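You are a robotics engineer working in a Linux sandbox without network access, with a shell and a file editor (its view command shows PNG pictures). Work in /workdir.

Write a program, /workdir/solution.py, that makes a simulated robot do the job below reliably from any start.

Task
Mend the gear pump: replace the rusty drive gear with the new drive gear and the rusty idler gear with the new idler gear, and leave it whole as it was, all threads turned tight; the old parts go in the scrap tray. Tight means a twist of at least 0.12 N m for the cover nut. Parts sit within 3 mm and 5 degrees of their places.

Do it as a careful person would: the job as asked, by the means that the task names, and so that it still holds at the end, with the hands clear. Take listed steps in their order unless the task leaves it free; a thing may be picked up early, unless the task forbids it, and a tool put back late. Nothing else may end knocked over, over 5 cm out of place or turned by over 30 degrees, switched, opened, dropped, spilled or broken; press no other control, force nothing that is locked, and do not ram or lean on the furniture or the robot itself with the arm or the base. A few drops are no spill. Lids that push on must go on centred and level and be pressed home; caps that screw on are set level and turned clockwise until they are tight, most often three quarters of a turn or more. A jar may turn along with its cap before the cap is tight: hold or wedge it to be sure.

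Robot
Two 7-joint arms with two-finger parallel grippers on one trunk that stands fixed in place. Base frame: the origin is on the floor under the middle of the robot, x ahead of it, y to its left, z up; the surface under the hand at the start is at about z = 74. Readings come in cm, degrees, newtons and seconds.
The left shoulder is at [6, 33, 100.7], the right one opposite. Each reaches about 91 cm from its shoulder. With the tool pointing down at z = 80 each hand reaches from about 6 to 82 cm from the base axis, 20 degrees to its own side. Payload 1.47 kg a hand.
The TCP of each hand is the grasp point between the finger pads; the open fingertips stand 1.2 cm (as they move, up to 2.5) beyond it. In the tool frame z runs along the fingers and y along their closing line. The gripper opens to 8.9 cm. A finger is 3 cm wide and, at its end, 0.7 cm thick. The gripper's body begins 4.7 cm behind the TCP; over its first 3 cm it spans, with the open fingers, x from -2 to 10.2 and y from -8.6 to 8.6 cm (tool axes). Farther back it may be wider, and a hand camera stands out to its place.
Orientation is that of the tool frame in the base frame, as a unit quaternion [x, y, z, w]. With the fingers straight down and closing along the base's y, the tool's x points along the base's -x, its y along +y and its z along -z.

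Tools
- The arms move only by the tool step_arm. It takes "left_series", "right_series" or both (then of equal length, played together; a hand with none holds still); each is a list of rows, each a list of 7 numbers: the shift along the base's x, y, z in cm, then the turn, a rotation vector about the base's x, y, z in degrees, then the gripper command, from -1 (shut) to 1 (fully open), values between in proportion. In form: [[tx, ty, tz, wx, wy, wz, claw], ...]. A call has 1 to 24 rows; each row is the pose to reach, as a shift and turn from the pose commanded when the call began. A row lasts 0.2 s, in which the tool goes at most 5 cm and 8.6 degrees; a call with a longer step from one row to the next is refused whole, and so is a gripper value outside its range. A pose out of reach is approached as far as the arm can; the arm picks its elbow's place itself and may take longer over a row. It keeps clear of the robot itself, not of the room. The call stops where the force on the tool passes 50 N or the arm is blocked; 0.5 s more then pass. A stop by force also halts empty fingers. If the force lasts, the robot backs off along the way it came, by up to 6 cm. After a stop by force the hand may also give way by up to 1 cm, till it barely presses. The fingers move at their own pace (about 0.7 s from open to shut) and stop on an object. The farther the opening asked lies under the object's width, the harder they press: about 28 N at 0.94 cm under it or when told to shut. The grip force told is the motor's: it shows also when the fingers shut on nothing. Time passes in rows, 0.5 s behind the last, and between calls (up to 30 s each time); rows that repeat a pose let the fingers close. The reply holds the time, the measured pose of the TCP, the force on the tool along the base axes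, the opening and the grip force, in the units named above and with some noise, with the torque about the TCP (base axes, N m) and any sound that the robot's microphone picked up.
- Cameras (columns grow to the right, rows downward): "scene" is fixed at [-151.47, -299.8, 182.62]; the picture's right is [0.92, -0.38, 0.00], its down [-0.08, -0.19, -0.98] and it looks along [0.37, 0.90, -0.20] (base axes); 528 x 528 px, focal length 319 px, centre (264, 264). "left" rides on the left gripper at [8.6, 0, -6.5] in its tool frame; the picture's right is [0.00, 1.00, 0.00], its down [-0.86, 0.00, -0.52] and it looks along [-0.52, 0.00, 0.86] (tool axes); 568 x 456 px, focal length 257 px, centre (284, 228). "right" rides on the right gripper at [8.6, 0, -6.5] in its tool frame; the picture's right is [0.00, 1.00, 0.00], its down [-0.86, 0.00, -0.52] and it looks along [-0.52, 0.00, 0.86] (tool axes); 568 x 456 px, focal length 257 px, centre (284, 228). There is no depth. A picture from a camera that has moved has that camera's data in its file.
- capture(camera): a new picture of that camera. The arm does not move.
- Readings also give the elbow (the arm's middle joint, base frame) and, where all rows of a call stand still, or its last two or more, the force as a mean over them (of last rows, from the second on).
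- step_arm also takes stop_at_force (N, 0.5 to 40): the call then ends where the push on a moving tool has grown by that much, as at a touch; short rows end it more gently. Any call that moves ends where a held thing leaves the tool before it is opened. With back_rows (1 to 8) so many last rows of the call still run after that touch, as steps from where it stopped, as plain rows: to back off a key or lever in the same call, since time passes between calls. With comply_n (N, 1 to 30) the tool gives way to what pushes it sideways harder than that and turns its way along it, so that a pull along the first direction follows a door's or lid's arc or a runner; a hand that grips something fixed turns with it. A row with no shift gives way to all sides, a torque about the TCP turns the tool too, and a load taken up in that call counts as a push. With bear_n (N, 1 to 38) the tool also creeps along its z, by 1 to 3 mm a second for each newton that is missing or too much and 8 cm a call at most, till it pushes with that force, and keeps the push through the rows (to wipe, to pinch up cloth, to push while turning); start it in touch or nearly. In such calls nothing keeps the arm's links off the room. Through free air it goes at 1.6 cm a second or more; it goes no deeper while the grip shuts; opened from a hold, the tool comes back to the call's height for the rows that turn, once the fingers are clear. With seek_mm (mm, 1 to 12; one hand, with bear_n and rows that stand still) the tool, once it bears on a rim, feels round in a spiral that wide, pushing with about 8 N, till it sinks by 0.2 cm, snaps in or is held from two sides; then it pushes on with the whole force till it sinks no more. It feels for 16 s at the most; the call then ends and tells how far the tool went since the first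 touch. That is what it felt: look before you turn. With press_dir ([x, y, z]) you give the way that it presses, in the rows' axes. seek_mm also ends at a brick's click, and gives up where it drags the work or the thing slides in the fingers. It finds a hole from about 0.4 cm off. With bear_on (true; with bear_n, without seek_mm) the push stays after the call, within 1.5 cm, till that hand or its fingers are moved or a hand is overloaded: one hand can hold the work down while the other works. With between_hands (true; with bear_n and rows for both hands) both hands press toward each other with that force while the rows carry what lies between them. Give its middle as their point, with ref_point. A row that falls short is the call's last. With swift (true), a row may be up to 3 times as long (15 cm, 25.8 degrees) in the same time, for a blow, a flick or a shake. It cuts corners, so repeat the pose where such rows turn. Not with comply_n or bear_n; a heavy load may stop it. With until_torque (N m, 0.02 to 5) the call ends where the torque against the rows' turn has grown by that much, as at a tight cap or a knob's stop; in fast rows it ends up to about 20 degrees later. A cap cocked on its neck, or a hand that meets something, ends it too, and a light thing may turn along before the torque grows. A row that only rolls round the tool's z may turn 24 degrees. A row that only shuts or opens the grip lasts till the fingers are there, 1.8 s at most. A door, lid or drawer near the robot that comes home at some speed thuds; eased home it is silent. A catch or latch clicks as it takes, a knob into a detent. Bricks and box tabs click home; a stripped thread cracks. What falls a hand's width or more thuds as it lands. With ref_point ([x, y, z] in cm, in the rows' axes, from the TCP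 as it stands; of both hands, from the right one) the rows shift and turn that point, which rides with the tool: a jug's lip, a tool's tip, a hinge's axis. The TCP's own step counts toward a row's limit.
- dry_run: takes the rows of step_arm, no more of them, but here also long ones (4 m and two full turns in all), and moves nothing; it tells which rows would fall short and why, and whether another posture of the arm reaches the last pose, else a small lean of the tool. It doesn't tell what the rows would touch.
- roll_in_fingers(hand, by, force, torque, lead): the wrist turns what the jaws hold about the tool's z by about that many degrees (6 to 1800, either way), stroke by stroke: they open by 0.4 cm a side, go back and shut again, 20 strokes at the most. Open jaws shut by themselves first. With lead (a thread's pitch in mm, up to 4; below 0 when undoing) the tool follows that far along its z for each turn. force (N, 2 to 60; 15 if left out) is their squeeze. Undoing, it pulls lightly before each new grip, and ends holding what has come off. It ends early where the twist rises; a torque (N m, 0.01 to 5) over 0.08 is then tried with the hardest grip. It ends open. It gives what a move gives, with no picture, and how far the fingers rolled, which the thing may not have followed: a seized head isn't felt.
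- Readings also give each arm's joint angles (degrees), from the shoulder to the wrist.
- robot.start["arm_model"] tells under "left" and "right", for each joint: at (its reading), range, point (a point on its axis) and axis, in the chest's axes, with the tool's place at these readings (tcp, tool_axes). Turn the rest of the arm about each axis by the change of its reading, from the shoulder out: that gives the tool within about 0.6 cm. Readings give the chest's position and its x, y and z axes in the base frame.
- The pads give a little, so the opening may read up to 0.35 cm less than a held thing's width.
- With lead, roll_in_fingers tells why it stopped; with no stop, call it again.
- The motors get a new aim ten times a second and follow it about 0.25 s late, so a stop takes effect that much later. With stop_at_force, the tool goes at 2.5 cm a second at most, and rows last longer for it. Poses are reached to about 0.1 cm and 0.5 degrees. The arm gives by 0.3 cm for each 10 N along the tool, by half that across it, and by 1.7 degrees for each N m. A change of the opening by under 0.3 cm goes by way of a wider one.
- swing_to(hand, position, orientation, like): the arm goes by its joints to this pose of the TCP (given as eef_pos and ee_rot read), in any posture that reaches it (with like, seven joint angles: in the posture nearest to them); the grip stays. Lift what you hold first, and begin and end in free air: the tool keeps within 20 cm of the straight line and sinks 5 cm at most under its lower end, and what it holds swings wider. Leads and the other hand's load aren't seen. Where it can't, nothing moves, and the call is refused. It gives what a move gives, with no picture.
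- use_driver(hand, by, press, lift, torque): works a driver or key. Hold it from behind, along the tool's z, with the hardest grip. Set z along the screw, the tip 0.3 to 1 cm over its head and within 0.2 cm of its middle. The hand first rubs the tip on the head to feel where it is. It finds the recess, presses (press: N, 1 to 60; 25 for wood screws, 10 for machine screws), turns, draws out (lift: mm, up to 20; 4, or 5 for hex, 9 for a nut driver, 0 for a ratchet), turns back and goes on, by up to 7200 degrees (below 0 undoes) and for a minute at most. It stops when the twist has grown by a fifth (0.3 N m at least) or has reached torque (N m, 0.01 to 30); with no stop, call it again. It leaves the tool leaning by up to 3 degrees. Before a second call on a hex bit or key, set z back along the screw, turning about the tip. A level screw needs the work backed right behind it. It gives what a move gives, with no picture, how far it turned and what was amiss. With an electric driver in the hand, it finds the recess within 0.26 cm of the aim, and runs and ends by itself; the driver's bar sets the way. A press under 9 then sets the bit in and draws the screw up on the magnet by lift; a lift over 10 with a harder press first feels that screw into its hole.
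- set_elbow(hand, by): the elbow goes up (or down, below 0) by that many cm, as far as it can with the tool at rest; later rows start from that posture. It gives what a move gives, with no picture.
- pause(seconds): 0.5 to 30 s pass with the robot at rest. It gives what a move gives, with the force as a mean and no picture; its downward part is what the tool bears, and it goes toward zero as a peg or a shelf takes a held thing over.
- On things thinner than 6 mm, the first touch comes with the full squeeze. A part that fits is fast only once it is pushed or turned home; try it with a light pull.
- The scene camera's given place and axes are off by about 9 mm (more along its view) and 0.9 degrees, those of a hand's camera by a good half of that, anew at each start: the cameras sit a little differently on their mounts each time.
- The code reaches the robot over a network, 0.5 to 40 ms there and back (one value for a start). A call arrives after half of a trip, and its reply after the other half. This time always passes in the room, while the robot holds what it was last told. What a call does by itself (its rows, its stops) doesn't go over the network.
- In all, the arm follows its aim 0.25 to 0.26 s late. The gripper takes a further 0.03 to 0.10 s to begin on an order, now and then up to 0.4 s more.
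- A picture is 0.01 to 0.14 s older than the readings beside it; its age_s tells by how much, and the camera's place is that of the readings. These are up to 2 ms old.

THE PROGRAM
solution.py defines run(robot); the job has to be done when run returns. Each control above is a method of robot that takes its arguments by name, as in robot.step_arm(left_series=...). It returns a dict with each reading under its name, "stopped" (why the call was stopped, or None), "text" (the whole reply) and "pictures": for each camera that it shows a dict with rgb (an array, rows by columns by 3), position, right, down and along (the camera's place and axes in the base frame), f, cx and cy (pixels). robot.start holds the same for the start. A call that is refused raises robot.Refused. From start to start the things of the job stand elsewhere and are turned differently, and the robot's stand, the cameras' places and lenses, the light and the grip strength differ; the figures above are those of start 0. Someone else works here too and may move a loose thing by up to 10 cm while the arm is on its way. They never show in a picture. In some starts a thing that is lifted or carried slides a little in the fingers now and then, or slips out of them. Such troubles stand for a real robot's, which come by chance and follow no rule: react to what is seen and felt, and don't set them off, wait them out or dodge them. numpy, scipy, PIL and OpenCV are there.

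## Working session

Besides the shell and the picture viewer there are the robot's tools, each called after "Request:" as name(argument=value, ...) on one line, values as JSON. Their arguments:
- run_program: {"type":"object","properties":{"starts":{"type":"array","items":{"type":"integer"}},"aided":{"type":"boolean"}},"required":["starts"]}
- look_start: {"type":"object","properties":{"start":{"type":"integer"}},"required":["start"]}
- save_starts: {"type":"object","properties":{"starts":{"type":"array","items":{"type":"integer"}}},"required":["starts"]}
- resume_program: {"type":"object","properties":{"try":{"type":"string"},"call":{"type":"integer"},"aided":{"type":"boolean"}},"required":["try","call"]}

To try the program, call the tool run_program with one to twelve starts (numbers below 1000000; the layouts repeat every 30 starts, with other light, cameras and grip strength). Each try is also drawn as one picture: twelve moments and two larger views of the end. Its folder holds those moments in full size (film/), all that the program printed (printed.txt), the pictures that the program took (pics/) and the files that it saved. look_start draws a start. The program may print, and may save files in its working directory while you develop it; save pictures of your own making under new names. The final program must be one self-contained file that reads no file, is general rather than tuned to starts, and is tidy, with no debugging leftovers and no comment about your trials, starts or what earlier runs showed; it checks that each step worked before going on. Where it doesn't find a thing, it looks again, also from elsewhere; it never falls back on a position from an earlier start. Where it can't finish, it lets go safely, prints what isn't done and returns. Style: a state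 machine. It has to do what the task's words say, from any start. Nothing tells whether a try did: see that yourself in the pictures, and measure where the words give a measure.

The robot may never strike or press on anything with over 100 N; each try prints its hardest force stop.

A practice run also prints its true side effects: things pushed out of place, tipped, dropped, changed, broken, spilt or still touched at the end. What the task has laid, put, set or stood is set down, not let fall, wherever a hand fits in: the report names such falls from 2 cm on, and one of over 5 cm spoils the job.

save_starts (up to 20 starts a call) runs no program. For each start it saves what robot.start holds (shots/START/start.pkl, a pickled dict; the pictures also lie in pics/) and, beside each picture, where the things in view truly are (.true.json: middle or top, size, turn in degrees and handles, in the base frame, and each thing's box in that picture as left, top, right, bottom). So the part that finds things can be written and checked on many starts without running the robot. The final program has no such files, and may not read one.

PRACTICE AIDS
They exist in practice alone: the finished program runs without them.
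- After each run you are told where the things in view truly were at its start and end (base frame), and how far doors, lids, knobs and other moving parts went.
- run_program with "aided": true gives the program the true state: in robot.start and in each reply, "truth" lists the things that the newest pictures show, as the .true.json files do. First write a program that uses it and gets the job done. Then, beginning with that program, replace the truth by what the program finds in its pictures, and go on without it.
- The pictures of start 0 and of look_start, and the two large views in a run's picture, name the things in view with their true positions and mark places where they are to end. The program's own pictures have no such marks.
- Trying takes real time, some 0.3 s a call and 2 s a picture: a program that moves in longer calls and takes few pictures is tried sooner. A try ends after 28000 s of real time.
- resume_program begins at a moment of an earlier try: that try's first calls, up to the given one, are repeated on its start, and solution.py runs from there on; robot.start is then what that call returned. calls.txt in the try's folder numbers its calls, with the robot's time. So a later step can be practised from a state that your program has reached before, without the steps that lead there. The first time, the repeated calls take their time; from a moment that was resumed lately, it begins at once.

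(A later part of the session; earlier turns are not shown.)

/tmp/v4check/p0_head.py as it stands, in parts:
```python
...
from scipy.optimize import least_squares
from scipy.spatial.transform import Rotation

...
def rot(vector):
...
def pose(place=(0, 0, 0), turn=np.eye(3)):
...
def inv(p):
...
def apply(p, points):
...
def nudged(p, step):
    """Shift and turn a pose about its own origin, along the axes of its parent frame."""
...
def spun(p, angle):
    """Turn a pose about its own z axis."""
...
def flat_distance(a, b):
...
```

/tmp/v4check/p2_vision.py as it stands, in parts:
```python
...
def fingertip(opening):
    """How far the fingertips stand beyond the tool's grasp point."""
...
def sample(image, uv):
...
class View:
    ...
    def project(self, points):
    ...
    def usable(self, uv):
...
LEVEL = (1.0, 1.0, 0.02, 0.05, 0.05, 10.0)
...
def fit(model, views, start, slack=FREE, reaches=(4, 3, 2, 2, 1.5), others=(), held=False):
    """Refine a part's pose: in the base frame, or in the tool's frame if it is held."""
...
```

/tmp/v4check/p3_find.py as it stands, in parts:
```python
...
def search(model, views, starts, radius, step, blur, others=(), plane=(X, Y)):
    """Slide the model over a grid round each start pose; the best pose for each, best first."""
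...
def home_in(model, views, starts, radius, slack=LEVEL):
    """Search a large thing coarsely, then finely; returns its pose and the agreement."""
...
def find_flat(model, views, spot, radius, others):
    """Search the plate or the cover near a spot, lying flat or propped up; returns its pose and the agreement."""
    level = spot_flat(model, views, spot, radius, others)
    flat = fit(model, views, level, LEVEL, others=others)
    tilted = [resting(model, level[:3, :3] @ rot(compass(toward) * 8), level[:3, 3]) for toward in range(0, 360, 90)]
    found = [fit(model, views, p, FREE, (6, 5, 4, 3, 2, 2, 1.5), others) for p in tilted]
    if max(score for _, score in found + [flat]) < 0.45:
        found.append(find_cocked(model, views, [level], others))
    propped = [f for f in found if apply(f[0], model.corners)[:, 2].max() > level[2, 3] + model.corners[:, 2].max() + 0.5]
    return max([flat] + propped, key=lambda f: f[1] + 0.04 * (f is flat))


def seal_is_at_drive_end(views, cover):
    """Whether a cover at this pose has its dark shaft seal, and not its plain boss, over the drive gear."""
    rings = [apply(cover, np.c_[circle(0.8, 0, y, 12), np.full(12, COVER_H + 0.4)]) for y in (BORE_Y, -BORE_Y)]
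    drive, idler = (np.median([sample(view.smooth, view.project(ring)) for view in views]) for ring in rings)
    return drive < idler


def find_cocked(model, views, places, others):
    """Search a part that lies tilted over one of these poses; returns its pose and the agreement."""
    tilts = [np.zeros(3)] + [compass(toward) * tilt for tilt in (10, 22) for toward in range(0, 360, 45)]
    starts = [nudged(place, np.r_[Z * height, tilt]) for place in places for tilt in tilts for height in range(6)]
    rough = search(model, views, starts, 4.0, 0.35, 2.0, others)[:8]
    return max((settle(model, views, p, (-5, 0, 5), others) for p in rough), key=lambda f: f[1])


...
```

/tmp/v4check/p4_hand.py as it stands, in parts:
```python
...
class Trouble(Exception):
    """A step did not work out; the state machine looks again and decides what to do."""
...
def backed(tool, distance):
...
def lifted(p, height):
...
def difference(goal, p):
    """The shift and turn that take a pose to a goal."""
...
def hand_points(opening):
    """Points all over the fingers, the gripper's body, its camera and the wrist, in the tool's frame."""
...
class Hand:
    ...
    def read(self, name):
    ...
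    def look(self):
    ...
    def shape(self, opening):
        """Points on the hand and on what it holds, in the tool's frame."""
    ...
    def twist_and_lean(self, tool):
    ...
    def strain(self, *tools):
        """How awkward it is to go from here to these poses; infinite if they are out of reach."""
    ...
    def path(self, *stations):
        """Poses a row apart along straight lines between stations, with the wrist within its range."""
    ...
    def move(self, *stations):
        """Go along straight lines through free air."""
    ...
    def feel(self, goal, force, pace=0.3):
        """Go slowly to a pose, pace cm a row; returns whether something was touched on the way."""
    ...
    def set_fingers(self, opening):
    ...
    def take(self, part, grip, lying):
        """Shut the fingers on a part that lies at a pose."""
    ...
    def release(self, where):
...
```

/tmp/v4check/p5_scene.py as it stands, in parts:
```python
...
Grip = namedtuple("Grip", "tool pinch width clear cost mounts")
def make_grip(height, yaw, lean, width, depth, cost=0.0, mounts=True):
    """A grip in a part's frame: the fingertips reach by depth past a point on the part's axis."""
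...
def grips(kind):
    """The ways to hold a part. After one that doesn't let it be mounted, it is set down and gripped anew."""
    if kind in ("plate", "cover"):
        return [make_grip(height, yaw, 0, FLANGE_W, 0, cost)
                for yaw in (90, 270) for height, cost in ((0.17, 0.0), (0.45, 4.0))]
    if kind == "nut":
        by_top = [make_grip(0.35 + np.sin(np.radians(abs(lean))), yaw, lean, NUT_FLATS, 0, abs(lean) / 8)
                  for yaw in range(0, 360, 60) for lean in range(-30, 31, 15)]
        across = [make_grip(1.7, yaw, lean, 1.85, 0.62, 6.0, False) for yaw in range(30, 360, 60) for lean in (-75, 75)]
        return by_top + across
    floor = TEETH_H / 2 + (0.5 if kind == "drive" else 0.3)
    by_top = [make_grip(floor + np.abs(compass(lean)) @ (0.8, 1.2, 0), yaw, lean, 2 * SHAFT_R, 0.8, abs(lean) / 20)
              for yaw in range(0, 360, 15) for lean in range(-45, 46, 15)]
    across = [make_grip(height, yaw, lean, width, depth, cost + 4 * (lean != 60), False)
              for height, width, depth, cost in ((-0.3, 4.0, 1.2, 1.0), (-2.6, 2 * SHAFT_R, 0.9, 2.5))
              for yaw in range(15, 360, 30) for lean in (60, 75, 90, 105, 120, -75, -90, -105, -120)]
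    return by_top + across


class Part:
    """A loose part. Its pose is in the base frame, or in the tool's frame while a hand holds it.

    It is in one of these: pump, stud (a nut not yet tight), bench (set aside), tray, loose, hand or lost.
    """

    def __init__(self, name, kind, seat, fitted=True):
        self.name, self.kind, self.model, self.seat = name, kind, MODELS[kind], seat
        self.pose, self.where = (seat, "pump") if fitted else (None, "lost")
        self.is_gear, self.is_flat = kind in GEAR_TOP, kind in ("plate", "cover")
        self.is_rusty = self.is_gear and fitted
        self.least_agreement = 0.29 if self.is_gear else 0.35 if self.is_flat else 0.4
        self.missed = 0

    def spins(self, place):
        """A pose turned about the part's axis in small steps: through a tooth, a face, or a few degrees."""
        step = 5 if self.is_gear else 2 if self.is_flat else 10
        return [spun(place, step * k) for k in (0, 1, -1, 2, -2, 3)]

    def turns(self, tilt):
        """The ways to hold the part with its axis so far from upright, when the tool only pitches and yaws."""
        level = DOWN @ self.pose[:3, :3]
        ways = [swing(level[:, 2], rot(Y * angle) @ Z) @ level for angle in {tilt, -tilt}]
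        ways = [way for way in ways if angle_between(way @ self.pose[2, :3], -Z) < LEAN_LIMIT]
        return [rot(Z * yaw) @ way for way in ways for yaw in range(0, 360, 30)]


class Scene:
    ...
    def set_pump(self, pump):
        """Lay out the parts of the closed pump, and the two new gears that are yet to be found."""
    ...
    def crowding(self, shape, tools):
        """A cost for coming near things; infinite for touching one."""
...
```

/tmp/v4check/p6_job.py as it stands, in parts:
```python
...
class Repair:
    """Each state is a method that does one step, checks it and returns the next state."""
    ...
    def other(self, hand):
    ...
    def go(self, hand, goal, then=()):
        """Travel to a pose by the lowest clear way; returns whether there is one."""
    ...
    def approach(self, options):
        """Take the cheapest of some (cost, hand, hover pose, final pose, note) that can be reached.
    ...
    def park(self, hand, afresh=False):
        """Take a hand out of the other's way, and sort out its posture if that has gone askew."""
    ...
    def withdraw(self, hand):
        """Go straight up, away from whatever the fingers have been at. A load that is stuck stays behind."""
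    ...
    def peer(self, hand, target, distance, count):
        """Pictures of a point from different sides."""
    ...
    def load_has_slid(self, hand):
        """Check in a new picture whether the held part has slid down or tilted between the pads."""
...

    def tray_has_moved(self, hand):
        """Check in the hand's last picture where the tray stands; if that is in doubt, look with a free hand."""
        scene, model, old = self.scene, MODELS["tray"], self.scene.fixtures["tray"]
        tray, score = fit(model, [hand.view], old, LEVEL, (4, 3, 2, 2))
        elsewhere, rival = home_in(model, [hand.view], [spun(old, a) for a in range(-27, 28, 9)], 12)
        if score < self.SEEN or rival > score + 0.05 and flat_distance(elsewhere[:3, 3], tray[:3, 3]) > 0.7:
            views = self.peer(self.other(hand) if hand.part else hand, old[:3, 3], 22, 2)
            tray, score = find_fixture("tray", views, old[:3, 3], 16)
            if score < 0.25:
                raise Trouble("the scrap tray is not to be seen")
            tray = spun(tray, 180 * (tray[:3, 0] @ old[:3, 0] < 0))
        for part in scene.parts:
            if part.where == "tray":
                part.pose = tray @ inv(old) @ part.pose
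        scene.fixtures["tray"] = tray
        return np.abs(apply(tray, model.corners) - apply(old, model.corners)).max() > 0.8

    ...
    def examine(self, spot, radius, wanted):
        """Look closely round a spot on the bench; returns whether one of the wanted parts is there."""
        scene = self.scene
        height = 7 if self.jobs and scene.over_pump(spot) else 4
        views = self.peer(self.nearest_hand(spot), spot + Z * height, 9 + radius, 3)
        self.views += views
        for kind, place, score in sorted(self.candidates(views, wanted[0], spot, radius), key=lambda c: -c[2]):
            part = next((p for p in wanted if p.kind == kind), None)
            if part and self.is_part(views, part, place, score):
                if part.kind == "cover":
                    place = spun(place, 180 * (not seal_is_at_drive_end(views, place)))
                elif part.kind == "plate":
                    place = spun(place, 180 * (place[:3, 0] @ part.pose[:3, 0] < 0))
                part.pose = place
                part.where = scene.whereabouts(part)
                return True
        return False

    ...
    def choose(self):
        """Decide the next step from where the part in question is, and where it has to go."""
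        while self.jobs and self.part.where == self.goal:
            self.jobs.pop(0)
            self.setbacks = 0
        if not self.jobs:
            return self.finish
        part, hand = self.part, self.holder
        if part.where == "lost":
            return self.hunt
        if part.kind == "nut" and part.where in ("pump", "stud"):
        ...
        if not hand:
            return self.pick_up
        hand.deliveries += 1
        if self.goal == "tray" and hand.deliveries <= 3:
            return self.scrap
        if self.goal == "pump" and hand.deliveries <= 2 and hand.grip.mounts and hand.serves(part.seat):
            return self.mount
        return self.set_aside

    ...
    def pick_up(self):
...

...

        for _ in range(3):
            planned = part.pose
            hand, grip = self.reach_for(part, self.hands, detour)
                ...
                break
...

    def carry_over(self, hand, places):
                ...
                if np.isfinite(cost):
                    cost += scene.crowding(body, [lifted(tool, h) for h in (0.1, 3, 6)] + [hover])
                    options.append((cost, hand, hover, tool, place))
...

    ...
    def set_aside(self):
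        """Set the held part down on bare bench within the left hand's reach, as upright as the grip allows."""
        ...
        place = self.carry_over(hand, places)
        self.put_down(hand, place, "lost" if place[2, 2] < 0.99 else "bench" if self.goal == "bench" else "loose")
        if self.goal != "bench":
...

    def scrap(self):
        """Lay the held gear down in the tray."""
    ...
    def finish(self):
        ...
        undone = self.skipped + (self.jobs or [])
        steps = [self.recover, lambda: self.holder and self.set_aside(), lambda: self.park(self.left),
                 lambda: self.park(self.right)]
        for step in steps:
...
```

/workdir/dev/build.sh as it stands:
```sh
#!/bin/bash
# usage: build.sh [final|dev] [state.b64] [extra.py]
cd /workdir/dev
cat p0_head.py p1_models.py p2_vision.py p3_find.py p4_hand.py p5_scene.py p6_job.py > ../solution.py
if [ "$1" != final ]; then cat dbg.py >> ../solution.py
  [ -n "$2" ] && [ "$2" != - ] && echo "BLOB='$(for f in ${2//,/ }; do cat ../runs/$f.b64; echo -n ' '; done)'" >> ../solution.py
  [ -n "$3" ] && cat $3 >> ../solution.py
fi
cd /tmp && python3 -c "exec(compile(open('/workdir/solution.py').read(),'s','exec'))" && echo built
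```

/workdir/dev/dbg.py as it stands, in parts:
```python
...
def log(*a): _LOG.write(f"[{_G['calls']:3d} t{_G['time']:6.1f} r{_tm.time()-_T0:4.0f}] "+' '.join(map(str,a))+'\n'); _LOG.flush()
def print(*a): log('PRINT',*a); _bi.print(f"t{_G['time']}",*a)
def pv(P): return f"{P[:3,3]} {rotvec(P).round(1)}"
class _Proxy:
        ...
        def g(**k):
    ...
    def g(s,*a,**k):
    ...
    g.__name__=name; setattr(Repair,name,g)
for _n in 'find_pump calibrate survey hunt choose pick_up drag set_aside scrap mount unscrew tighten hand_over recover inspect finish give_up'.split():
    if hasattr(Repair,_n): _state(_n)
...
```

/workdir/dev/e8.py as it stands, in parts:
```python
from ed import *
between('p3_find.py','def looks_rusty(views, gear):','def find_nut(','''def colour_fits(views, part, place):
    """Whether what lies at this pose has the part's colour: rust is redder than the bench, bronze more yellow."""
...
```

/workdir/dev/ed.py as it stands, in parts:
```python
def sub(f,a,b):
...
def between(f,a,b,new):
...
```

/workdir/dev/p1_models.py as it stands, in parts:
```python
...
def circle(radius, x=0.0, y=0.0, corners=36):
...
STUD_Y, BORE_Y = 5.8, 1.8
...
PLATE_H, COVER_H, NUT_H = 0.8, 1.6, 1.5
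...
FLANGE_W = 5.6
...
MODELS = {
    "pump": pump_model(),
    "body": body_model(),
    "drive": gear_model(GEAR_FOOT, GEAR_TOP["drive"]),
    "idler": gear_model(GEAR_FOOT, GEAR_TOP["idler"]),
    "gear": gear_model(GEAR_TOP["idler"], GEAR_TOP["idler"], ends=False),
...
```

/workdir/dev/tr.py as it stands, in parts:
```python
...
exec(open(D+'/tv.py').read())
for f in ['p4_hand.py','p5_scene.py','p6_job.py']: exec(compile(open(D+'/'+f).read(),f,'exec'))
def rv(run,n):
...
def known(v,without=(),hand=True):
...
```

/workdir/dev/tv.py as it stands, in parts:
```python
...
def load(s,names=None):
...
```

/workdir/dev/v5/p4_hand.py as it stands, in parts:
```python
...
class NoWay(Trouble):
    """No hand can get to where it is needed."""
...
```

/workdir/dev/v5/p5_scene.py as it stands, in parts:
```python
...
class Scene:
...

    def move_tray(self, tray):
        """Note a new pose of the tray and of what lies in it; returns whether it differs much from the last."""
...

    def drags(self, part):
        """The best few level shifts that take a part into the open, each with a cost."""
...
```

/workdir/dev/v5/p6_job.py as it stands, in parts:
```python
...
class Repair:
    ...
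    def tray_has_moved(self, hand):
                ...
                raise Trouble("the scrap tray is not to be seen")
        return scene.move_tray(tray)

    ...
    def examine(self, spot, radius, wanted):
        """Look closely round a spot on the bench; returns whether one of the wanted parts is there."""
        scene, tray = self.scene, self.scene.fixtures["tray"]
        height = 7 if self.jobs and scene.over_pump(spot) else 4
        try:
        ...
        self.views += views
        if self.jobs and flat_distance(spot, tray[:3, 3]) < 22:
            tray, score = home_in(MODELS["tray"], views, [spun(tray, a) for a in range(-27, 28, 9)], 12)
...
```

View /workdir/v/a.png

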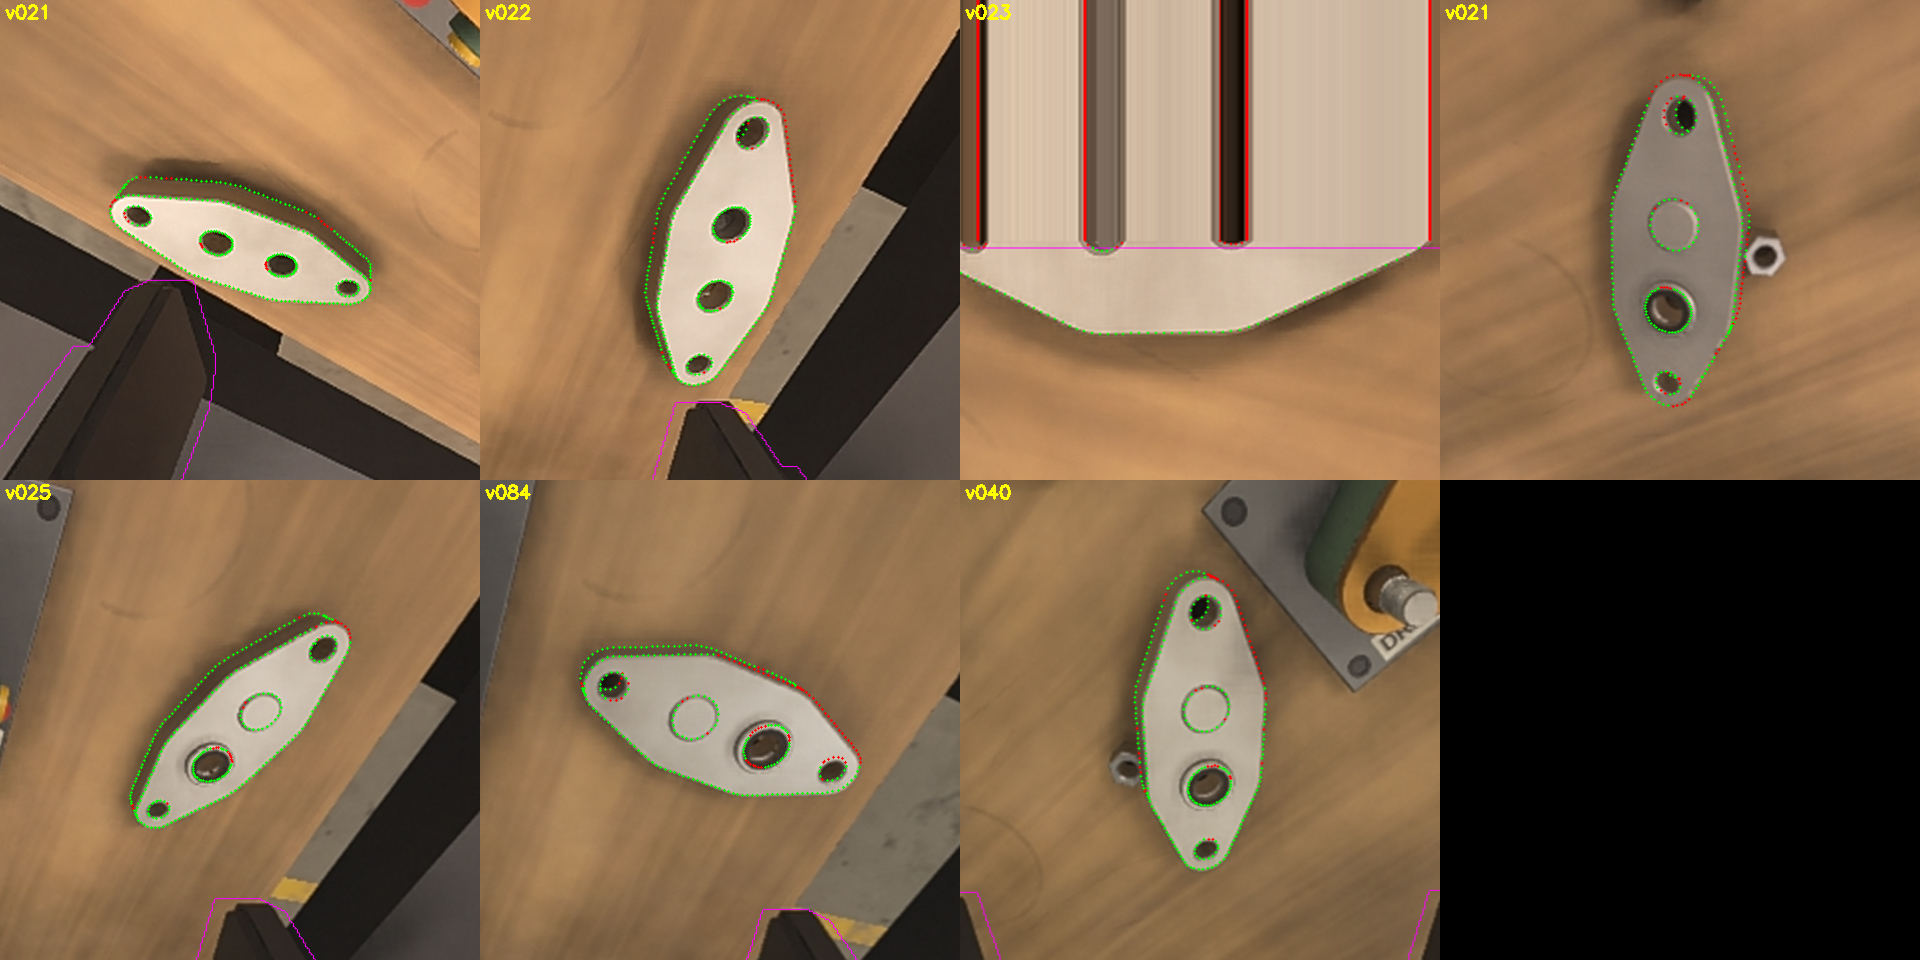

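```bash
cd /workdir/dev; cat > t72.py <<'E'
exec(open('/workdir/dev/tr.py').read())
M=MODELS['cover']
import re
def shades(views,place):
    def shade(y,r,z):
        ring=apply(place,np.c_[circle(r,0,y,12),np.full(12,COVER_H+z)])
        return np.array([np.median(sample(v.smooth,v.project(ring))) for v in views])
    out=[shade(y,0.45,0.1)/shade(y,1.9,0) for y in (BORE_Y,-BORE_Y)]
    ok=[v.usable(v.project(apply(place,[(0,y,COVER_H) for y in (BORE_Y,-BORE_Y)]))).all() for v in views]
    return np.array(out)[:,ok]
V=[rv('023_start29',n) for n in (21,22,23,24)]
P,s=find_flat(M,V[:3],np.array([31,8,V[0].s['level']]),12,known(V[0],without=('pump cover',)))
print('flipped',shades(V,P))
for r in sorted(glob.glob('/workdir/runs/017*'))+sorted(glob.glob('/workdir/runs/023*')):
    run=os.path.basename(r); R=[]
    for f in sorted(glob.glob(r+'/v*.pkl'))[12:60]:
        s=pickle.load(open(f,'rb'))
        for n,k,w,P in s['parts']:
            if k=='cover' and w in('bench','pump','loose') and np.linalg.norm(P[:3,3]-s['pic']['position'])<35:
                x=shades([rv(run,int(f[-7:-4]))],P)
                if x.size: R.append(x[:,0])
    R=np.array(R); print(run,len(R),'drive',np.percentile(R[:,0],[0,50,100]).round(2),'idler',np.percentile(R[:,1],[0,10,50,100]).round(2))
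E
python3 -c "__file__='/workdir/dev/t72.py'; exec(open(__file__).read())"
```

```text
flipped [[0.289 0.32  0.417]
 [0.254 0.252 0.472]]
017_start0 17 drive [0.23 0.32 0.83] idler [0.87 0.91 1.   1.1 ]
017_start1 20 drive [0.12 0.34 0.87] idler [0.95 0.98 1.01 1.09]
017_start10 18 drive [0.18 0.33 0.69] idler [0.39 0.79 1.01 1.11]
017_start11 19 drive [0.24 0.36 0.8 ] idler [0.34 0.91 1.   1.07]
017_start18 1 drive [0.25 0.25 0.25] idler [1.02 1.02 1.02 1.02]
017_start19 14 drive [0.23 0.36 0.46] idler [0.54 0.94 1.01 1.04]
017_start2 10 drive [0.22 0.34 0.5 ] idler [0.88 0.92 1.   1.03]
017_start23 20 drive [0.21 0.33 1.15] idler [0.85 0.99 1.01 1.1 ]
017_start28 9 drive [0.17 0.36 0.7 ] idler [0.98 1.   1.02 1.04]
017_start3 12 drive [0.21 0.28 0.79] idler [0.99 0.99 1.02 1.23]
017_start6 16 drive [0.18 0.29 0.41] idler [0.49 0.93 1.   1.08]
017_start9 3 drive [0.26 0.34 0.35] idler [0.68 0.75 1.01 1.03]
023_start18 26 drive [0.17 0.47 0.86] idler [0.94 0.99 1.02 1.04]
023_start20 26 drive [0.16 0.27 0.42] idler [0.95 1.01 1.03 1.06]
023_start21 9 drive [0.21 0.33 0.43] idler [0.88 0.97 1.01 2.64]
023_start24 15 drive [0.18 0.31 0.84] idler [0.87 0.98 1.   1.04]
023_start25 14 drive [0.21 0.34 0.62] idler [0.87 0.96 1.   1.03]
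023_start26 6 drive [0.22 0.31 0.7 ] idler [0.99 0.99 1.01 1.03]
023_start28 13 drive [0.17 0.28 0.99] idler [0.95 0.97 1.01 1.08]
023_start29 11 drive [0.22 0.28 0.51] idler [0.35 0.35 0.39 1.02]
```

```bash
cd /workdir/dev; cat > e9.py <<'E'
exec(open('/workdir/dev/ed.py').read())
between('p3_find.py','def seal_is_at_drive_end','def find_cocked','''def right_way_round(views, cover):
    """Which of the four poses that share this one's outline the cover truly has.

    On top it has a dark shaft seal over the drive gear and a plain boss over the idler; underneath, two dark bores.
    """
    def shade(radius, y, height):
        ring = apply(cover, np.c_[circle(radius, 0, y, 12), np.full(12, COVER_H + height)])
        return np.median([value for view in views for uv in [view.project(ring)]
                          for value in sample(view.smooth[..., 1], uv)[view.usable(uv)]] or [1.0])

    if all(shade(0.45, y, 0.1) < 0.62 * shade(1.9, y, 0) for y in (BORE_Y, -BORE_Y)):
        return cover @ pose(Z * COVER_H, rot(Y * 180))
    return spun(cover, 180 * (shade(0.8, BORE_Y, 0.4) > shade(0.8, -BORE_Y, 0.4)))


''')
sub('p3_find.py','''    return max([flat] + propped, key=lambda f: f[1] + 0.04 * (f is flat))''','''    return max([flat] + propped, key=lambda f: f[1] + 0.04 * (f is flat))''')
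sub('p5_scene.py','''    if kind in ("plate", "cover"):
        return [make_grip(Z * height + Y * aside, yaw, 0, FLANGE_W, 0, cost + 4 * abs(aside))
                for yaw in (90, 270) for height, cost in ((0.17, 0.0), (0.45, 4.0)) for aside in (0, -1.3, 1.3)]
''','''    if kind in ("plate", "cover"):
        by_top = [make_grip(Z * height + Y * aside, yaw, 0, FLANGE_W, 0, cost + 4 * abs(aside))
                  for yaw in (90, 270) for height, cost in ((0.17, 0.0), (0.45, 4.0)) for aside in (0, -1.3, 1.3)]
        upturned = [make_grip(Z * (COVER_H - 0.2) + Y * aside, yaw, 180, FLANGE_W, 0, 4 * abs(aside), False)
                    for yaw in (90, 270) for aside in (0, -1.3, 1.3) if kind == "cover"]
        return by_top + upturned
''')
sub('p5_scene.py','''class Part:''','''END_GRIPS = [Grip(backed(pose((0, -4.2 * end, COVER_H / 2), rot(X * -90 * end) @ rot(Z * roll)), fingertip(COVER_H)),
                  np.array((0, -5.5 * end, COVER_H / 2)), COVER_H, COVER_H + 2.5, 0.0, False)
             for end in (1, -1) for roll in (0, 180)]


class Part:''')
f='p6_job.py'
sub(f,'''place = spun(place, 180 * (not seal_is_at_drive_end(views, place)))''','''place = right_way_round(views, place)''')
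sub(f,'''        hand.deliveries += 1
''','''        hand.deliveries += 1
        if hand.deliveries > 5:
            return self.let_go
        if part.is_flat and not hand.grip.mounts:
            return self.hand_over
''')
sub(f,'''                    cost += scene.crowding(body, [lifted(tool, h) for h in (0.1, 3, 6)] + [hover])''',
'''                    fingers_first = np.clip(scene.level + 0.15 - apply(tool, body)[:, 2].min(), 0.1, 0.9)
                    cost += scene.crowding(body, [lifted(tool, h) for h in (fingers_first, 3, 6)] + [hover])''')
sub(f,'''"lost" if place[2, 2] < 0.99 else "bench" if self.goal == "bench" else "loose")''','''"bench" if self.goal == "bench" and place[2, 2] > 0.99 else "lost")''')
sub(f,'''    def scrap(self):''','''    def let_go(self):
        """As a last resort, lower the held part until it rests on whatever is under it."""
        hand = self.holder
        hand.feel(lifted(hand.aim, self.scene.level - hand.aim[2, 3]), 4, pace=0.5)
        hand.release("lost")
        self.withdraw(hand)
        return self.choose

    def meetings(self, giver, taker):
        """The ways for the hands to meet in the air between them, as options for the one that holds the cover."""
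        cover, by_end = giver.part, giver.grip.width == COVER_H
        for x, yaw, pitch in product((38, 45), range(0, 360, 20), (-135, -45, 45, 135)):
            place = pose((x, 0, self.scene.level + 21), rot(Z * yaw) @ rot(X * pitch))
            giving = place @ inv(cover.pose)
            for grip in [g for g in grips("cover") if g.mounts] if by_end else END_GRIPS:
                taking = place @ grip.tool
                cost = grip.cost + giver.strain(giving) + taker.strain(taking, backed(taking, 8))
                if np.isfinite(cost) and giver.sign * giving[1, 2] < -0.4 and taker.sign * taking[1, 2] < -0.4:
                    apart = cdist(apply(giving, hand_points(giver.grip.width)), apply(taking, hand_points(grip.clear)))
                    if apart.min() > 1.2:
                        yield cost + self.scene.crowding(giver.shape(None), [giving]), giver, giving, giving, grip

    def hand_over(self):
        """Right the upturned cover in two passes: the other hand takes it by an end, and gives it back top up."""
        giver, cover = self.holder, self.part
        taker = self.other(giver)
        _, grip = self.approach(list(self.meetings(giver, taker)))
        self.load_has_slid(giver)
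        lying = giver.tool @ cover.pose
        tool = lying @ grip.tool
        if not self.go(taker, backed(tool, 8), then=[tool]):
            raise NoWay("the hands can't meet")
        try:
            taker.asked = grip.clear
            taker.move(backed(tool, 4.5))
            if taker.feel(tool, 6, pace=0.45):
                raise Trouble("the fingers met something on their way in")
            taker.take(cover, grip, lying)
            giver.part = None
            giver.set_fingers(giver.grip.clear)
        finally:
            empty = giver if taker.part else taker
            empty.move(backed(empty.aim, 8))
        if grip.mounts:
            cover.pose = inv(taker.tool) @ right_way_round([taker.look()], taker.tool @ cover.pose)
        return self.choose

    def scrap(self):''')
sub(f,'''        steps = [self.recover, lambda: self.holder and self.set_aside(), lambda: self.park(self.left),
                 lambda: self.park(self.right)]''','''        steps = [self.recover, lambda: self.holder and self.set_aside(), lambda: self.holder and self.let_go(),
                 lambda: self.park(self.left), lambda: self.park(self.right)]''')
between(f,'''    def tray_has_moved(self, hand):''','''            views = self.peer(self.other(hand)''','''    def track(self, name, views):
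        """Fit a loose fixture where it stood and where it may have been shifted to; returns the better fit."""
        old = self.scene.fixtures[name]
        same = fit(MODELS[name], views, old, LEVEL, (4, 3, 2, 2))
        shifted_to = home_in(MODELS[name], views, [nudged(old, np.r_[0, 0, 0, Z * a]) for a in range(-27, 28, 9)], 12)
        return shifted_to if shifted_to[1] > same[1] + 0.05 else same

    def tray_has_moved(self, hand):
        """Check in the hand's last picture where the tray stands; if that is in doubt, look with a free hand."""
        scene, old = self.scene, self.scene.fixtures["tray"]
        tray, score = self.track("tray", [hand.view])
        if score < self.SEEN or flat_distance(tray[:3, 3], old[:3, 3]) > 1.0:
''')
between(f,'''        if self.jobs and flat_distance(spot, tray[:3, 3]) < 22:''','''        for _ in range(3):
            part = self.identify''','''        for name, reach in (("tray", 22), ("leaflet", 26)) if self.jobs else ():
            if flat_distance(spot, scene.fixtures[name][:3, 3]) < reach:
                place, score = self.track(name, views)
                if score > 0.42:
                    scene.move_tray(place) if name == "tray" else scene.fixtures.update(leaflet=place)
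''')
sub(f,'''        scene, tray = self.scene, self.scene.fixtures["tray"]
        height = 7''','''        scene = self.scene
        height = 7''')
sub('p0_head.py','from scipy.spatial.transform','from scipy.spatial.distance import cdist\nfrom scipy.spatial.transform')
sub('dbg.py','hand_over recover','hand_over let_go recover')
E
python3 e9.py; cat > t73.py <<'E'
exec(open('/workdir/dev/tr.py').read())
import re
class F: pass
def track(name,V,old):
    j=Repair.__new__(Repair); j.scene=F(); j.scene.fixtures={name:old}; return j.track(name,V)
for run in ('023_start20','023_start29','023_start21','023_start25','018_start13','023_start18'):
    L=open(f'/workdir/runs/{run}/log.txt').read().split('\n'); looks=[]; c=0
    for l in L:
        m=re.search(r'LOOK (\d+)',l)
        if m: looks.append(int(m.group(1)))
        m=re.search(r'EXAMINE \[\s*([-\d.]+)\s+([-\d.]+)',l)
        if m and len(looks)>18:
            V=[rv(run,n) for n in looks[-3:]]; old=V[0].s['fixtures']['leaflet']
            if flat_distance([float(m.group(1)),float(m.group(2))],old[:3,3])<26 and c<8:
                c+=1; t=time.time(); P,s=track('leaflet',V,old); print(run,looks[-1],m.group(1),m.group(2),'%.2f'%s,difference(P,old).round(1),'%.1fs'%(time.time()-t))
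E
python3 -c "__file__='/workdir/dev/t73.py'; exec(open(__file__).read())"
```

```text
023_start20 20 55.97 28.4 0.50 [-0.1  0.   0.  -0.   0.  -0.2] 0.7s
023_start20 26 54.25 16.45 0.61 [-0.1  0.1 -0.   0.   0.  -0. ] 0.7s
023_start20 29 63.5 19.5 0.45 [-0.1  0.  -0.   0.   0.   0.3] 0.7s
023_start20 32 63.36 15.02 0.53 [-0.2  0.2 -0.   0.   0.  -0.3] 0.5s
023_start20 35 63.45 18.94 0.51 [-0.   0.   0.   0.   0.   0.2] 0.6s
023_start20 38 63.31 19.93 0.49 [-0. -0. -0.  0. -0.  0.] 0.5s
023_start20 41 65.25 12.77 0.50 [-0.1  0.1  0.  -0.   0.   0.1] 0.5s
023_start20 50 55.99 16.74 0.57 [-0.1  0.  -0.   0.   0.   0.2] 0.5s
023_start29 28 51.03 8.58 0.51 [-0.   0.1  0.   0.  -0.   0. ] 0.5s
023_start29 40 64.86 6.28 0.54 [-0.1 -0.  -0.  -0.   0.   0.4] 0.5s
023_start21 23 50.98 8.44 0.54 [ 0.   0.1  0.  -0.  -0.   0.2] 0.5s
023_start21 27 47.38 8.31 0.48 [ 0.1 -0.  -0.  -0.   0.   0.5] 0.5s
023_start21 38 63.78 8.19 0.54 [-0.1 -0.   0.   0.   0.   0.3] 0.7s
023_start21 41 65. 3. 0.50 [-0.1  0.1  0.  -0.1 -0.   0.1] 0.6s
023_start21 49 56.26 0.53 0.43 [ 0.1 -0.  -0.   0.   0.   0. ] 0.5s
023_start21 52 69. 8.5 0.41 [-0.   0.  -0.  -0.   0.   0.1] 0.6s
023_start21 55 66.04 8.5 0.51 [ 0.1 -0.   0.  -0.  -0.   0.3] 0.7s
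023_start25 37 58.4 4.48 0.49 [-0.1  0.  -0.   0.   0.  -0.2] 0.7s
023_start25 40 71. -3. 0.42 [-0.1  0.1  0.   0.   0.   0.2] 0.7s
018_start13 22 49. 22.31 0.51 [-0.2 -0.   0.   0.   0.  -0.1] 0.7s
018_start13 25 55. 19.5 0.49 [-0. -0. -0. -0.  0. -0.] 0.6s
018_start13 29 55.01 19.09 0.41 [0. 0. 0. 0. 0. 0.] 0.5s
018_start13 32 52.5 24. 0.49 [-0.1  0.   0.   0.  -0.  -0.1] 0.5s
018_start13 36 52.76 23.86 0.45 [0.  0.  0.  0.  0.  0.6] 0.5s
018_start13 52 43.69 -1.39 0.53 [ 0.   0.1 -0.   0.   0.  -0.1] 0.5s
018_start13 55 59.5 -8. 0.46 [ 0.   0.   0.  -0.   0.   0.2] 0.5s
018_start13 61 58.88 -6.63 0.42 [ 0.1 -0.   0.  -0.   0.   0. ] 0.6s
```

```bash
cd /workdir/dev; cat > e9.py <<'E'
exec(open('/workdir/dev/ed.py').read())
between('p5_scene.py','    def move_tray(self, tray):','    def drags(self','''    def move_fixture(self, name, place):
        """Note a new pose of a loose fixture and of what lies in it; returns whether it differs much from the last."""
        old, corners = self.fixtures[name], MODELS[name].corners
        place = self.fixtures[name] = spun(place, 180 * (place[:3, 0] @ old[:3, 0] < 0))
        for part in self.parts:
            if part.where == name:
                part.pose = place @ inv(old) @ part.pose
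        return np.abs(apply(place, corners) - apply(old, corners)).max() > 0.8

''')
f='p6_job.py'
sub(f,'''scene.move_tray(place) if name == "tray" else scene.fixtures.update(leaflet=place)''','scene.move_fixture(name, place)')
sub(f,'scene.move_tray(tray)','scene.move_fixture("tray", tray)')
E
python3 e9.py; grep -n move_tray *.py | grep -v "^e[0-9]"; cat > t73.py <<'E'
exec(open('/workdir/dev/tr.py').read())
class F: pass
def track(name,V,old):
    j=Repair.__new__(Repair); j.scene=F(); j.scene.fixtures={name:old}; return j.track(name,V)
for ns in ((58,59,60),(67,68,69),(79,80,81),(106,107,108)):
    V=[rv('023_start20',n) for n in ns]; old=V[0].s['fixtures']['leaflet']
    P,s=track('leaflet',V,old); print(ns,'%.2f'%s,difference(P,old).round(1))
V=[rv('023_start29',n) for n in (21,22,23)]; M=MODELS['cover']
P,s=find_flat(M,V,np.array([31,8,V[0].s['level']]),12,known(V[0],without=('pump cover',))); print(pv(P),s,pv(right_way_round(V,P)))
import collections
for r in sorted(glob.glob('/workdir/runs/017*'))+sorted(glob.glob('/workdir/runs/023*')):
    run=os.path.basename(r); C=collections.Counter()
    for f in sorted(glob.glob(r+'/v*.pkl'))[12:70]:
        s=pickle.load(open(f,'rb'))
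        for n,k,w,P in s['parts']:
            if k=='cover' and w=='hand':
                v=rv(run,int(f[-7:-4])); P=v.tool@P
                C[tuple(np.round(np.diag(inv(P)@right_way_round([v],P))[:3]).astype(int).tolist())]+=1
    print(run,dict(C))
E
python3 -c "__file__='/workdir/dev/t73.py'; exec(open(__file__).read())"; cat fake.py | head -70; cat x3.py
```

```text
(58, 59, 60) 0.50 [ 6.4  0.2  0.  -0.  -0.   6.8]
(67, 68, 69) 0.58 [ 6.1 -0.1 -0.   0.   0.   6.9]
(79, 80, 81) 0.54 [ 5.9  0.1 -0.  -0.   0.   6.4]
(106, 107, 108) 0.52 [ 5.9 -0.1 -0.   0.   0.   7. ]
[31.143  8.309 74.366  3.678 -1.421 13.062] 0.5778107374733761 [ 31.115   8.203  75.962 -20.309 177.332   5.719]
017_start0 {(1, 1, 1): 2}
017_start1 {(1, 1, 1): 2}
017_start10 {(1, 1, 1): 2}
017_start11 {(1, 1, 1): 2}
017_start18 {}
017_start19 {(1, 1, 1): 2}
017_start2 {(1, 1, 1): 2}
017_start23 {(1, 1, 1): 2}
017_start28 {(1, 1, 1): 1}
017_start3 {(1, 1, 1): 2}
017_start6 {(1, 1, 1): 2}
017_start9 {}
023_start18 {(1, 1, 1): 2}
023_start20 {(1, 1, 1): 1}
023_start21 {(1, 1, 1): 2}
023_start24 {(1, 1, 1): 2}
023_start25 {(1, 1, 1): 2}
023_start26 {(1, 1, 1): 1}
023_start28 {(1, 1, 1): 2}
023_start29 {(-1, 1, -1): 6}
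"""Kinematic stand-in to smoke-test the planner offline (vision replaced by given poses)."""
import sys,pickle,os,time
os.makedirs('/tmp/fk',exist_ok=True); os.chdir('/tmp/fk')
src=open('/workdir/solution.py').read(); exec(compile(src,'/workdir/solution.py','exec'))
LAY=pickle.load(open('/workdir/dev/layouts.pkl','rb'))
class Fake:
    class Refused(Exception): pass
    def __init__(s,n):
        s.start=pickle.load(open(f'/workdir/shots/{n}/start.pkl','rb')); s.t=0
        s.P={h:pose(s.start[h+'_eef_pos'],Rotation.from_quat(s.start[h+'_ee_rot']).as_matrix()) for h in('left','right')}
        s.op={'left':8.9,'right':8.9}; s.turned=0
    def reply(s,stopped=None,fz=0):
        r={'stopped':stopped,'time':round(s.t,1),'chest position':s.start['chest position']}
        for h,P in s.P.items():
            r.update({h+'_eef_pos':P[:3,3].tolist(),h+'_ee_rot':Rotation.from_matrix(P[:3,:3]).as_quat().tolist(),h+'_opening':s.op[h],h+'_contact_force':[0,0,fz],h+'_wrist_torque':[0,0,0.3],h+'_gripper_force':0,h+'_joint angles':[0]*7})
        return r
    def pause(s,seconds): s.t+=seconds; return s.reply()
    def capture(s,camera): r=s.reply(); pic=dict(s.start['pictures'][camera]); C=s.P[camera]@CAMERA; pic.update(position=C[:3,3],right=C[:3,0],down=C[:3,1],along=C[:3,2]); r['pictures']={camera:pic}; return r
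    def swing_to(s,hand,position,orientation,like): s.t+=3.5; s.P[hand]=pose(position,Rotation.from_quat(orientation).as_matrix()); return s.reply()
    def dry_run(s,**k):
        (n,rows),=k.items(); h=n[:-7]; H=getattr(_G['job'],h)
        return 'every row is in reach' if all(H.spare_reach(nudged(s.P[h],np.array(r[:6])))>0 for r in rows) else 'short'
    def step_arm(s,stop_at_force=None,until_torque=None,**k):
        (n,rows),=k.items(); h=n[:-7]; P0=s.P[h]; j=_G['job']; H=getattr(j,h); assert len(rows)<=24; fz=0
        for r in rows:
            Q=nudged(P0,np.array(r[:6])); d=rotvec(Q@inv(s.P[h])); a=np.linalg.norm(d); s.t+=0.2
            roll=a>1 and abs(unit(d)@Q[:3,2])>0.9995
            if np.linalg.norm((Q-s.P[h])[:3,3])>5 or a>(24 if roll else 8.6): raise s.Refused(f'step {a} {(Q-s.P[h])[:3,3]}')
            if stop_at_force and H.part and Q[2,3]<s.P[h][2,3]:
                p=H.part; W=Q@p.pose
                if j.jobs[0][1]=='pump' and flat_distance(W[:3,3],p.seat[:3,3])<1: g=W[2,3]-p.seat[2,3]-0.95*(p.kind=='nut')
                else: g=apply(W,p.model.corners)[:,2].min()-74-0.4*(j.jobs[0][1]=='tray')
                if g<0: s.P[h]=lifted(Q,-g); s.t+=.5; return s.reply('touch')
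            if stop_at_force==4 and H.part and Q[2,3]>s.P[h][2,3]: return s.reply('touch')
            if until_torque and j.part.pose[2,3]-j.part.seat[2,3]<0.02: return s.reply('torque')
            s.P[h]=Q; want=(r[6]+1)/2*8.9
            if want<0.8:
                w={'nut':1.7,'plate':5.6,'cover':5.6}.get(j.part.kind) or (H.grip.width if H.part else 4.0 if s.op[h]>3.9 else 1.4)
                want=w
            if abs(want-s.op[h])>0.1: s.t+=0.3
            s.op[h]=want
        s.t+=.5
        if j.jobs and j.part.kind=='nut' and j.part.where=='stud' and j.part.pose[2,3]-j.part.seat[2,3]<0.85: fz=-4
        return s.reply(None,fz)
def truth(n):
    T=LAY[n]; c=T['pump cover']['centre']; pump=pose([c[0],c[1],74]); t=T['scrap tray']
    l=T.get('leaflet',{'centre':[c[0]+21,c[1],0],'yaw':-90}); Rz=rot(Z*(l['yaw']+90))
    fx={'tray':pose([*t['centre'][:2],74],rot(Z*(t['yaw']+90))),'rack':shifted(pump,[7,-26,0]),'leaflet':pose(np.r_[l['centre'][:2],74]-Rz[:,0]*19.3/2,Rz@rot(Y*-63))}
    G={}
    for k in GEAR_TOP:
        g=T[f'new {k} gear']; off=(GEAR_TOP[k]-GEAR_FOOT)/2
        az=AZ.get(n,g['yaw']+90) if g['tilt']>5 else g['yaw']
        R=rot(Z*az)@rot(Y*g['tilt'])@rot(Z*15); P=pose(np.array(g['centre'])-R[:,2]*off,R)
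        G[k]=resting(MODELS[k],R,np.r_[P[:2,3],74])
    if 'leaflet' not in T: fx['leaflet'][0,3]=max(fx['leaflet'][0,3],*[p[0,3]+3 for p in G.values() if abs(p[1,3]-c[1])<24])
    return pump,fx,G
AZ={}
def one(n,az=None):
    global _LOG; _LOG=open(f'log{n}_{az}.txt','w')
    global find_pump,calibrate,find_fixture,strangers,find_gear,bare_bench,fit,best_fit,search,home_in,colour_fits
    if az is not None: AZ[n]=az
    pump,fx,G=truth(n)
    find_pump=lambda v,l:[(pump,.7)]; calibrate=lambda v,p:(pump,.7); find_fixture=lambda name,*a:(fx[name],.5)
    strangers=lambda *a:[np.r_[p[:2,3],74] for p in G.values()]
    def find_gear(v,spot,*a):
        j=_G['job']
        if j.jobs: return j.part.kind,j.part.pose,.6
        k=min(G,key=lambda k:flat_distance(G[k][:3,3],spot)); return k,G[k],.6
    def bare_bench(v,l):
        g=bench_grid(74); b=(g[...,0]>pump[0,3]-26)&(g[...,0]<pump[0,3]+25)&(g[...,1]<pump[1,3]+32)
def SCRIPT(j):
    sc=j.scene
    for part in (sc.nuts[0],):
        j.jobs=[(part,'pump')]; j.setbacks=0
        globals()['STOP']=lambda s,n: n=='hunt' or s.setbacks>3
        j.run(j.drag)
```

```bash
cd /workdir/dev; grep STATE ../runs/023_start24/log.txt | head -20 | cut -c1-90; grep STATE ../runs/017_start3/log.txt | head -14 | cut -c1-90; cat > t74.py <<'E'
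exec(open('/workdir/dev/tr.py').read())
class R: pass
r=R(); r.start=pickle.load(open('/workdir/shots/3/start.pkl','rb')); j=Repair(r); j.scene.set_pump(pose((51,3,74)))
c=j.scene.cover; c.where='hand'
for giver in j.hands:
  for g in [g for g in grips('cover') if not g.mounts]+END_GRIPS:
    giver.part,giver.grip,c.pose=c,g,inv(g.tool); t=time.time(); taker=j.other(giver)
    O=sorted(j.meetings(giver,taker),key=lambda o:o[0]); o=O[0]; T=o[2]@c.pose@o[4].tool
    print(giver.side,g.width,g.pinch,len(O),'%.1f'%o[0],o[2][:3,3].round(),o[2][:3,2].round(2),'tw %.0f'%giver.twist_and_lean(o[2])[0],'|',T[:3,3].round(),T[:3,2].round(2),'tw %.0f'%taker.twist_and_lean(T)[0],'%.1fs'%(time.time()-t), 'apart %.1f'%cdist(apply(o[2],hand_points(g.width)),apply(T,hand_points(o[4].clear))).min())
    giver.part=None
E
python3 -c "__file__='/workdir/dev/t74.py'; exec(open(__file__).read())"
```

```text
[  0 t   0.0 r   0] STATE find_pump  rss 134
[  2 t  10.2 r  15] STATE calibrate  rss 171
[ 44 t  54.2 r  71] STATE survey  rss 269
[ 68 t  87.6 r 135] STATE unscrew cover nut rss 342
[ 93 t 166.2 r 217] STATE set_aside cover nut rss 342
[101 t 179.7 r 235] STATE unscrew cover nut rss 342
[128 t 261.6 r 352] STATE set_aside cover nut rss 342
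[136 t 275.9 r 375] STATE pick_up pump cover rss 342
[142 t 286.1 r 392] STATE set_aside pump cover rss 342
[150 t 298.9 r 416] STATE pick_up wear plate rss 342
[156 t 308.8 r 429] STATE set_aside wear plate rss 342
[164 t 322.8 r 454] STATE pick_up rusty drive gear rss 342
[170 t 334.2 r 466] STATE scrap rusty drive gear rss 342
[180 t 350.0 r 488] STATE pick_up rusty idler gear rss 355
[186 t 361.2 r 499] STATE scrap rusty idler gear rss 355
[196 t 379.5 r 525] STATE pick_up new drive gear rss 367
[204 t 389.8 r 536] STATE mount new drive gear rss 367
[214 t 403.8 r 556] STATE pick_up new idler gear rss 367
[222 t 413.4 r 566] STATE mount new idler gear rss 367
[233 t 433.5 r 595] STATE pick_up wear plate rss 367
[  0 t   0.0 r   0] STATE find_pump  rss 134
[  4 t  12.1 r  23] STATE calibrate  rss 187
[ 46 t  56.3 r  90] STATE survey  rss 301
[ 70 t  83.8 r 274] STATE unscrew cover nut rss 333
[ 95 t 175.8 r 410] STATE set_aside cover nut rss 333
[107 t 195.9 r 443] STATE unscrew cover nut rss 341
[132 t 290.4 r 787] STATE set_aside cover nut rss 341
[140 t 335.6 r1060] STATE pick_up pump cover rss 346
[146 t 346.5 r1078] STATE set_aside pump cover rss 346
[154 t 362.3 r1103] STATE pick_up wear plate rss 354
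[161 t 375.4 r1121] STATE set_aside wear plate rss 354
[170 t 392.2 r1148] STATE pick_up rusty drive gear rss 354
[176 t 405.6 r1166] STATE scrap rusty drive gear rss 354
[186 t 428.1 r1202] STATE pick_up rusty idler gear rss 370
left 5.6 [0.  0.  1.4] 29 3.5 [45.  1. 96.] [-0.   -0.71 -0.71] tw -50 | [45. -5. 99.] [-0.    0.71 -0.71] tw 145 0.4s apart 1.2
left 5.6 [ 0.  -1.3  1.4] 28 3.5 [45.  1. 95.] [-0.   -0.71 -0.71] tw -51 | [45. -5. 99.] [-0.    0.71 -0.71] tw 145 0.4s apart 1.9
left 5.6 [0.  1.3 1.4] 13 6.6 [45.  1. 95.] [-0.   -0.71 -0.71] tw 129 | [45. -5. 99.] [ 0.    0.71 -0.71] tw 145 0.3s apart 4.4
left 5.6 [0.  0.  1.4] 29 3.5 [45.  1. 96.] [-0.   -0.71 -0.71] tw -50 | [45. -5. 99.] [ 0.    0.71 -0.71] tw 145 0.3s apart 1.2
left 5.6 [ 0.  -1.3  1.4] 13 6.6 [45.  1. 95.] [ 0.   -0.71 -0.71] tw 129 | [45. -5. 99.] [-0.    0.71 -0.71] tw 145 0.3s apart 4.4
left 5.6 [0.  1.3 1.4] 28 3.5 [45.  1. 95.] [-0.   -0.71 -0.71] tw -51 | [45. -5. 99.] [ 0.    0.71 -0.71] tw 145 0.3s apart 1.9
left 1.6 [ 0.  -5.5  0.8] 54 3.5 [ 45.   4. 100.] [-0.   -0.71 -0.71] tw -144 | [45. -2. 97.] [ 0.    0.71 -0.71] tw 51 0.7s apart 1.3
left 1.6 [ 0.  -5.5  0.8] 72 3.6 [ 46.   4. 100.] [-0.24 -0.66 -0.71] tw 16 | [44. -2. 97.] [ 0.24  0.66 -0.71] tw 31 0.8s apart 1.3
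left 1.6 [0.  5.5 0.8] 72 3.6 [ 46.   4. 100.] [-0.24 -0.66 -0.71] tw 16 | [44. -2. 97.] [ 0.24  0.66 -0.71] tw 31 0.8s apart 1.3
left 1.6 [0.  5.5 0.8] 54 3.5 [ 45.   4. 100.] [ 0.   -0.71 -0.71] tw -144 | [45. -2. 97.] [ 0.    0.71 -0.71] tw 51 0.8s apart 1.3
right 5.6 [0.  0.  1.4] 29 3.5 [45. -1. 96.] [ 0.    0.71 -0.71] tw 50 | [45.  5. 99.] [-0.   -0.71 -0.71] tw -145 0.3s apart 1.2
right 5.6 [ 0.  -1.3  1.4] 28 3.5 [45. -1. 95.] [ 0.    0.71 -0.71] tw 51 | [45.  5. 99.] [-0.   -0.71 -0.71] tw -145 0.3s apart 1.9
right 5.6 [0.  1.3 1.4] 13 6.6 [45. -1. 95.] [-0.    0.71 -0.71] tw -129 | [45.  5. 99.] [ 0.   -0.71 -0.71] tw -145 0.3s apart 4.4
right 5.6 [0.  0.  1.4] 29 3.5 [45. -1. 96.] [ 0.    0.71 -0.71] tw 50 | [45.  5. 99.] [ 0.   -0.71 -0.71] tw -145 0.4s apart 1.2
right 5.6 [ 0.  -1.3  1.4] 13 6.6 [45. -1. 95.] [ 0.    0.71 -0.71] tw -129 | [45.  5. 99.] [-0.   -0.71 -0.71] tw -145 0.4s apart 4.4
right 5.6 [0.  1.3 1.4] 28 3.5 [45. -1. 95.] [ 0.    0.71 -0.71] tw 51 | [45.  5. 99.] [ 0.   -0.71 -0.71] tw -145 0.4s apart 1.9
right 1.6 [ 0.  -5.5  0.8] 72 3.6 [ 46.  -4. 100.] [-0.24  0.66 -0.71] tw -16 | [44.  2. 97.] [ 0.24 -0.66 -0.71] tw -31 1.3s apart 1.3
right 1.6 [ 0.  -5.5  0.8] 54 3.5 [ 45.  -4. 100.] [ 0.    0.71 -0.71] tw 143 | [45.  2. 97.] [ 0.   -0.71 -0.71] tw -51 1.0s apart 1.3
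right 1.6 [0.  5.5 0.8] 54 3.5 [ 45.  -4. 100.] [ 0.    0.71 -0.71] tw 143 | [45.  2. 97.] [-0.   -0.71 -0.71] tw -51 0.9s apart 1.3
right 1.6 [0.  5.5 0.8] 72 3.6 [ 46.  -4. 100.] [-0.24  0.66 -0.71] tw -16 | [44.  2. 97.] [ 0.24 -0.66 -0.71] tw -31 1.0s apart 1.3
```

```bash
cd /workdir/dev; sed -i 's/if apart.min() > 1.2:/if apart.min() > 2.5:/' p6_job.py; python3 -c "__file__='/workdir/dev/t74.py'; exec(open(__file__).read())" | cut -c1-150; cat > x4.py <<'E'
def SCRIPT(j):
    h=j.holder; c=h.part
    c.pose=c.pose@pose(Z*COVER_H,rot(Y*180))
    h.grip=min([g for g in grips('cover') if not g.mounts],key=lambda g:np.abs(inv(g.tool)-c.pose).sum())
    globals()['STOP']=lambda s,n: s.part.kind!='cover'
    j.run(j.choose)
E
./build.sh dev 023_start24/s0142_set_aside x4.py
```

```text
left 5.6 [0.  0.  1.4] 13 6.6 [45.  1. 96.] [-0.   -0.71 -0.71] tw 130 | [45. -5. 99.] [ 0.    0.71 -0.71] tw 145 0.3s apart 3.3
builtTraceback (most recent call last):
  File "<string>", line 1, in <module>
    __file__='/workdir/dev/t74.py'; exec(open(__file__).read())
                                    ~~~~^^^^^^^^^^^^^^^^^^^^^^^
  File "<string>", line 8, in <module>
IndexError: list index out of range
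```

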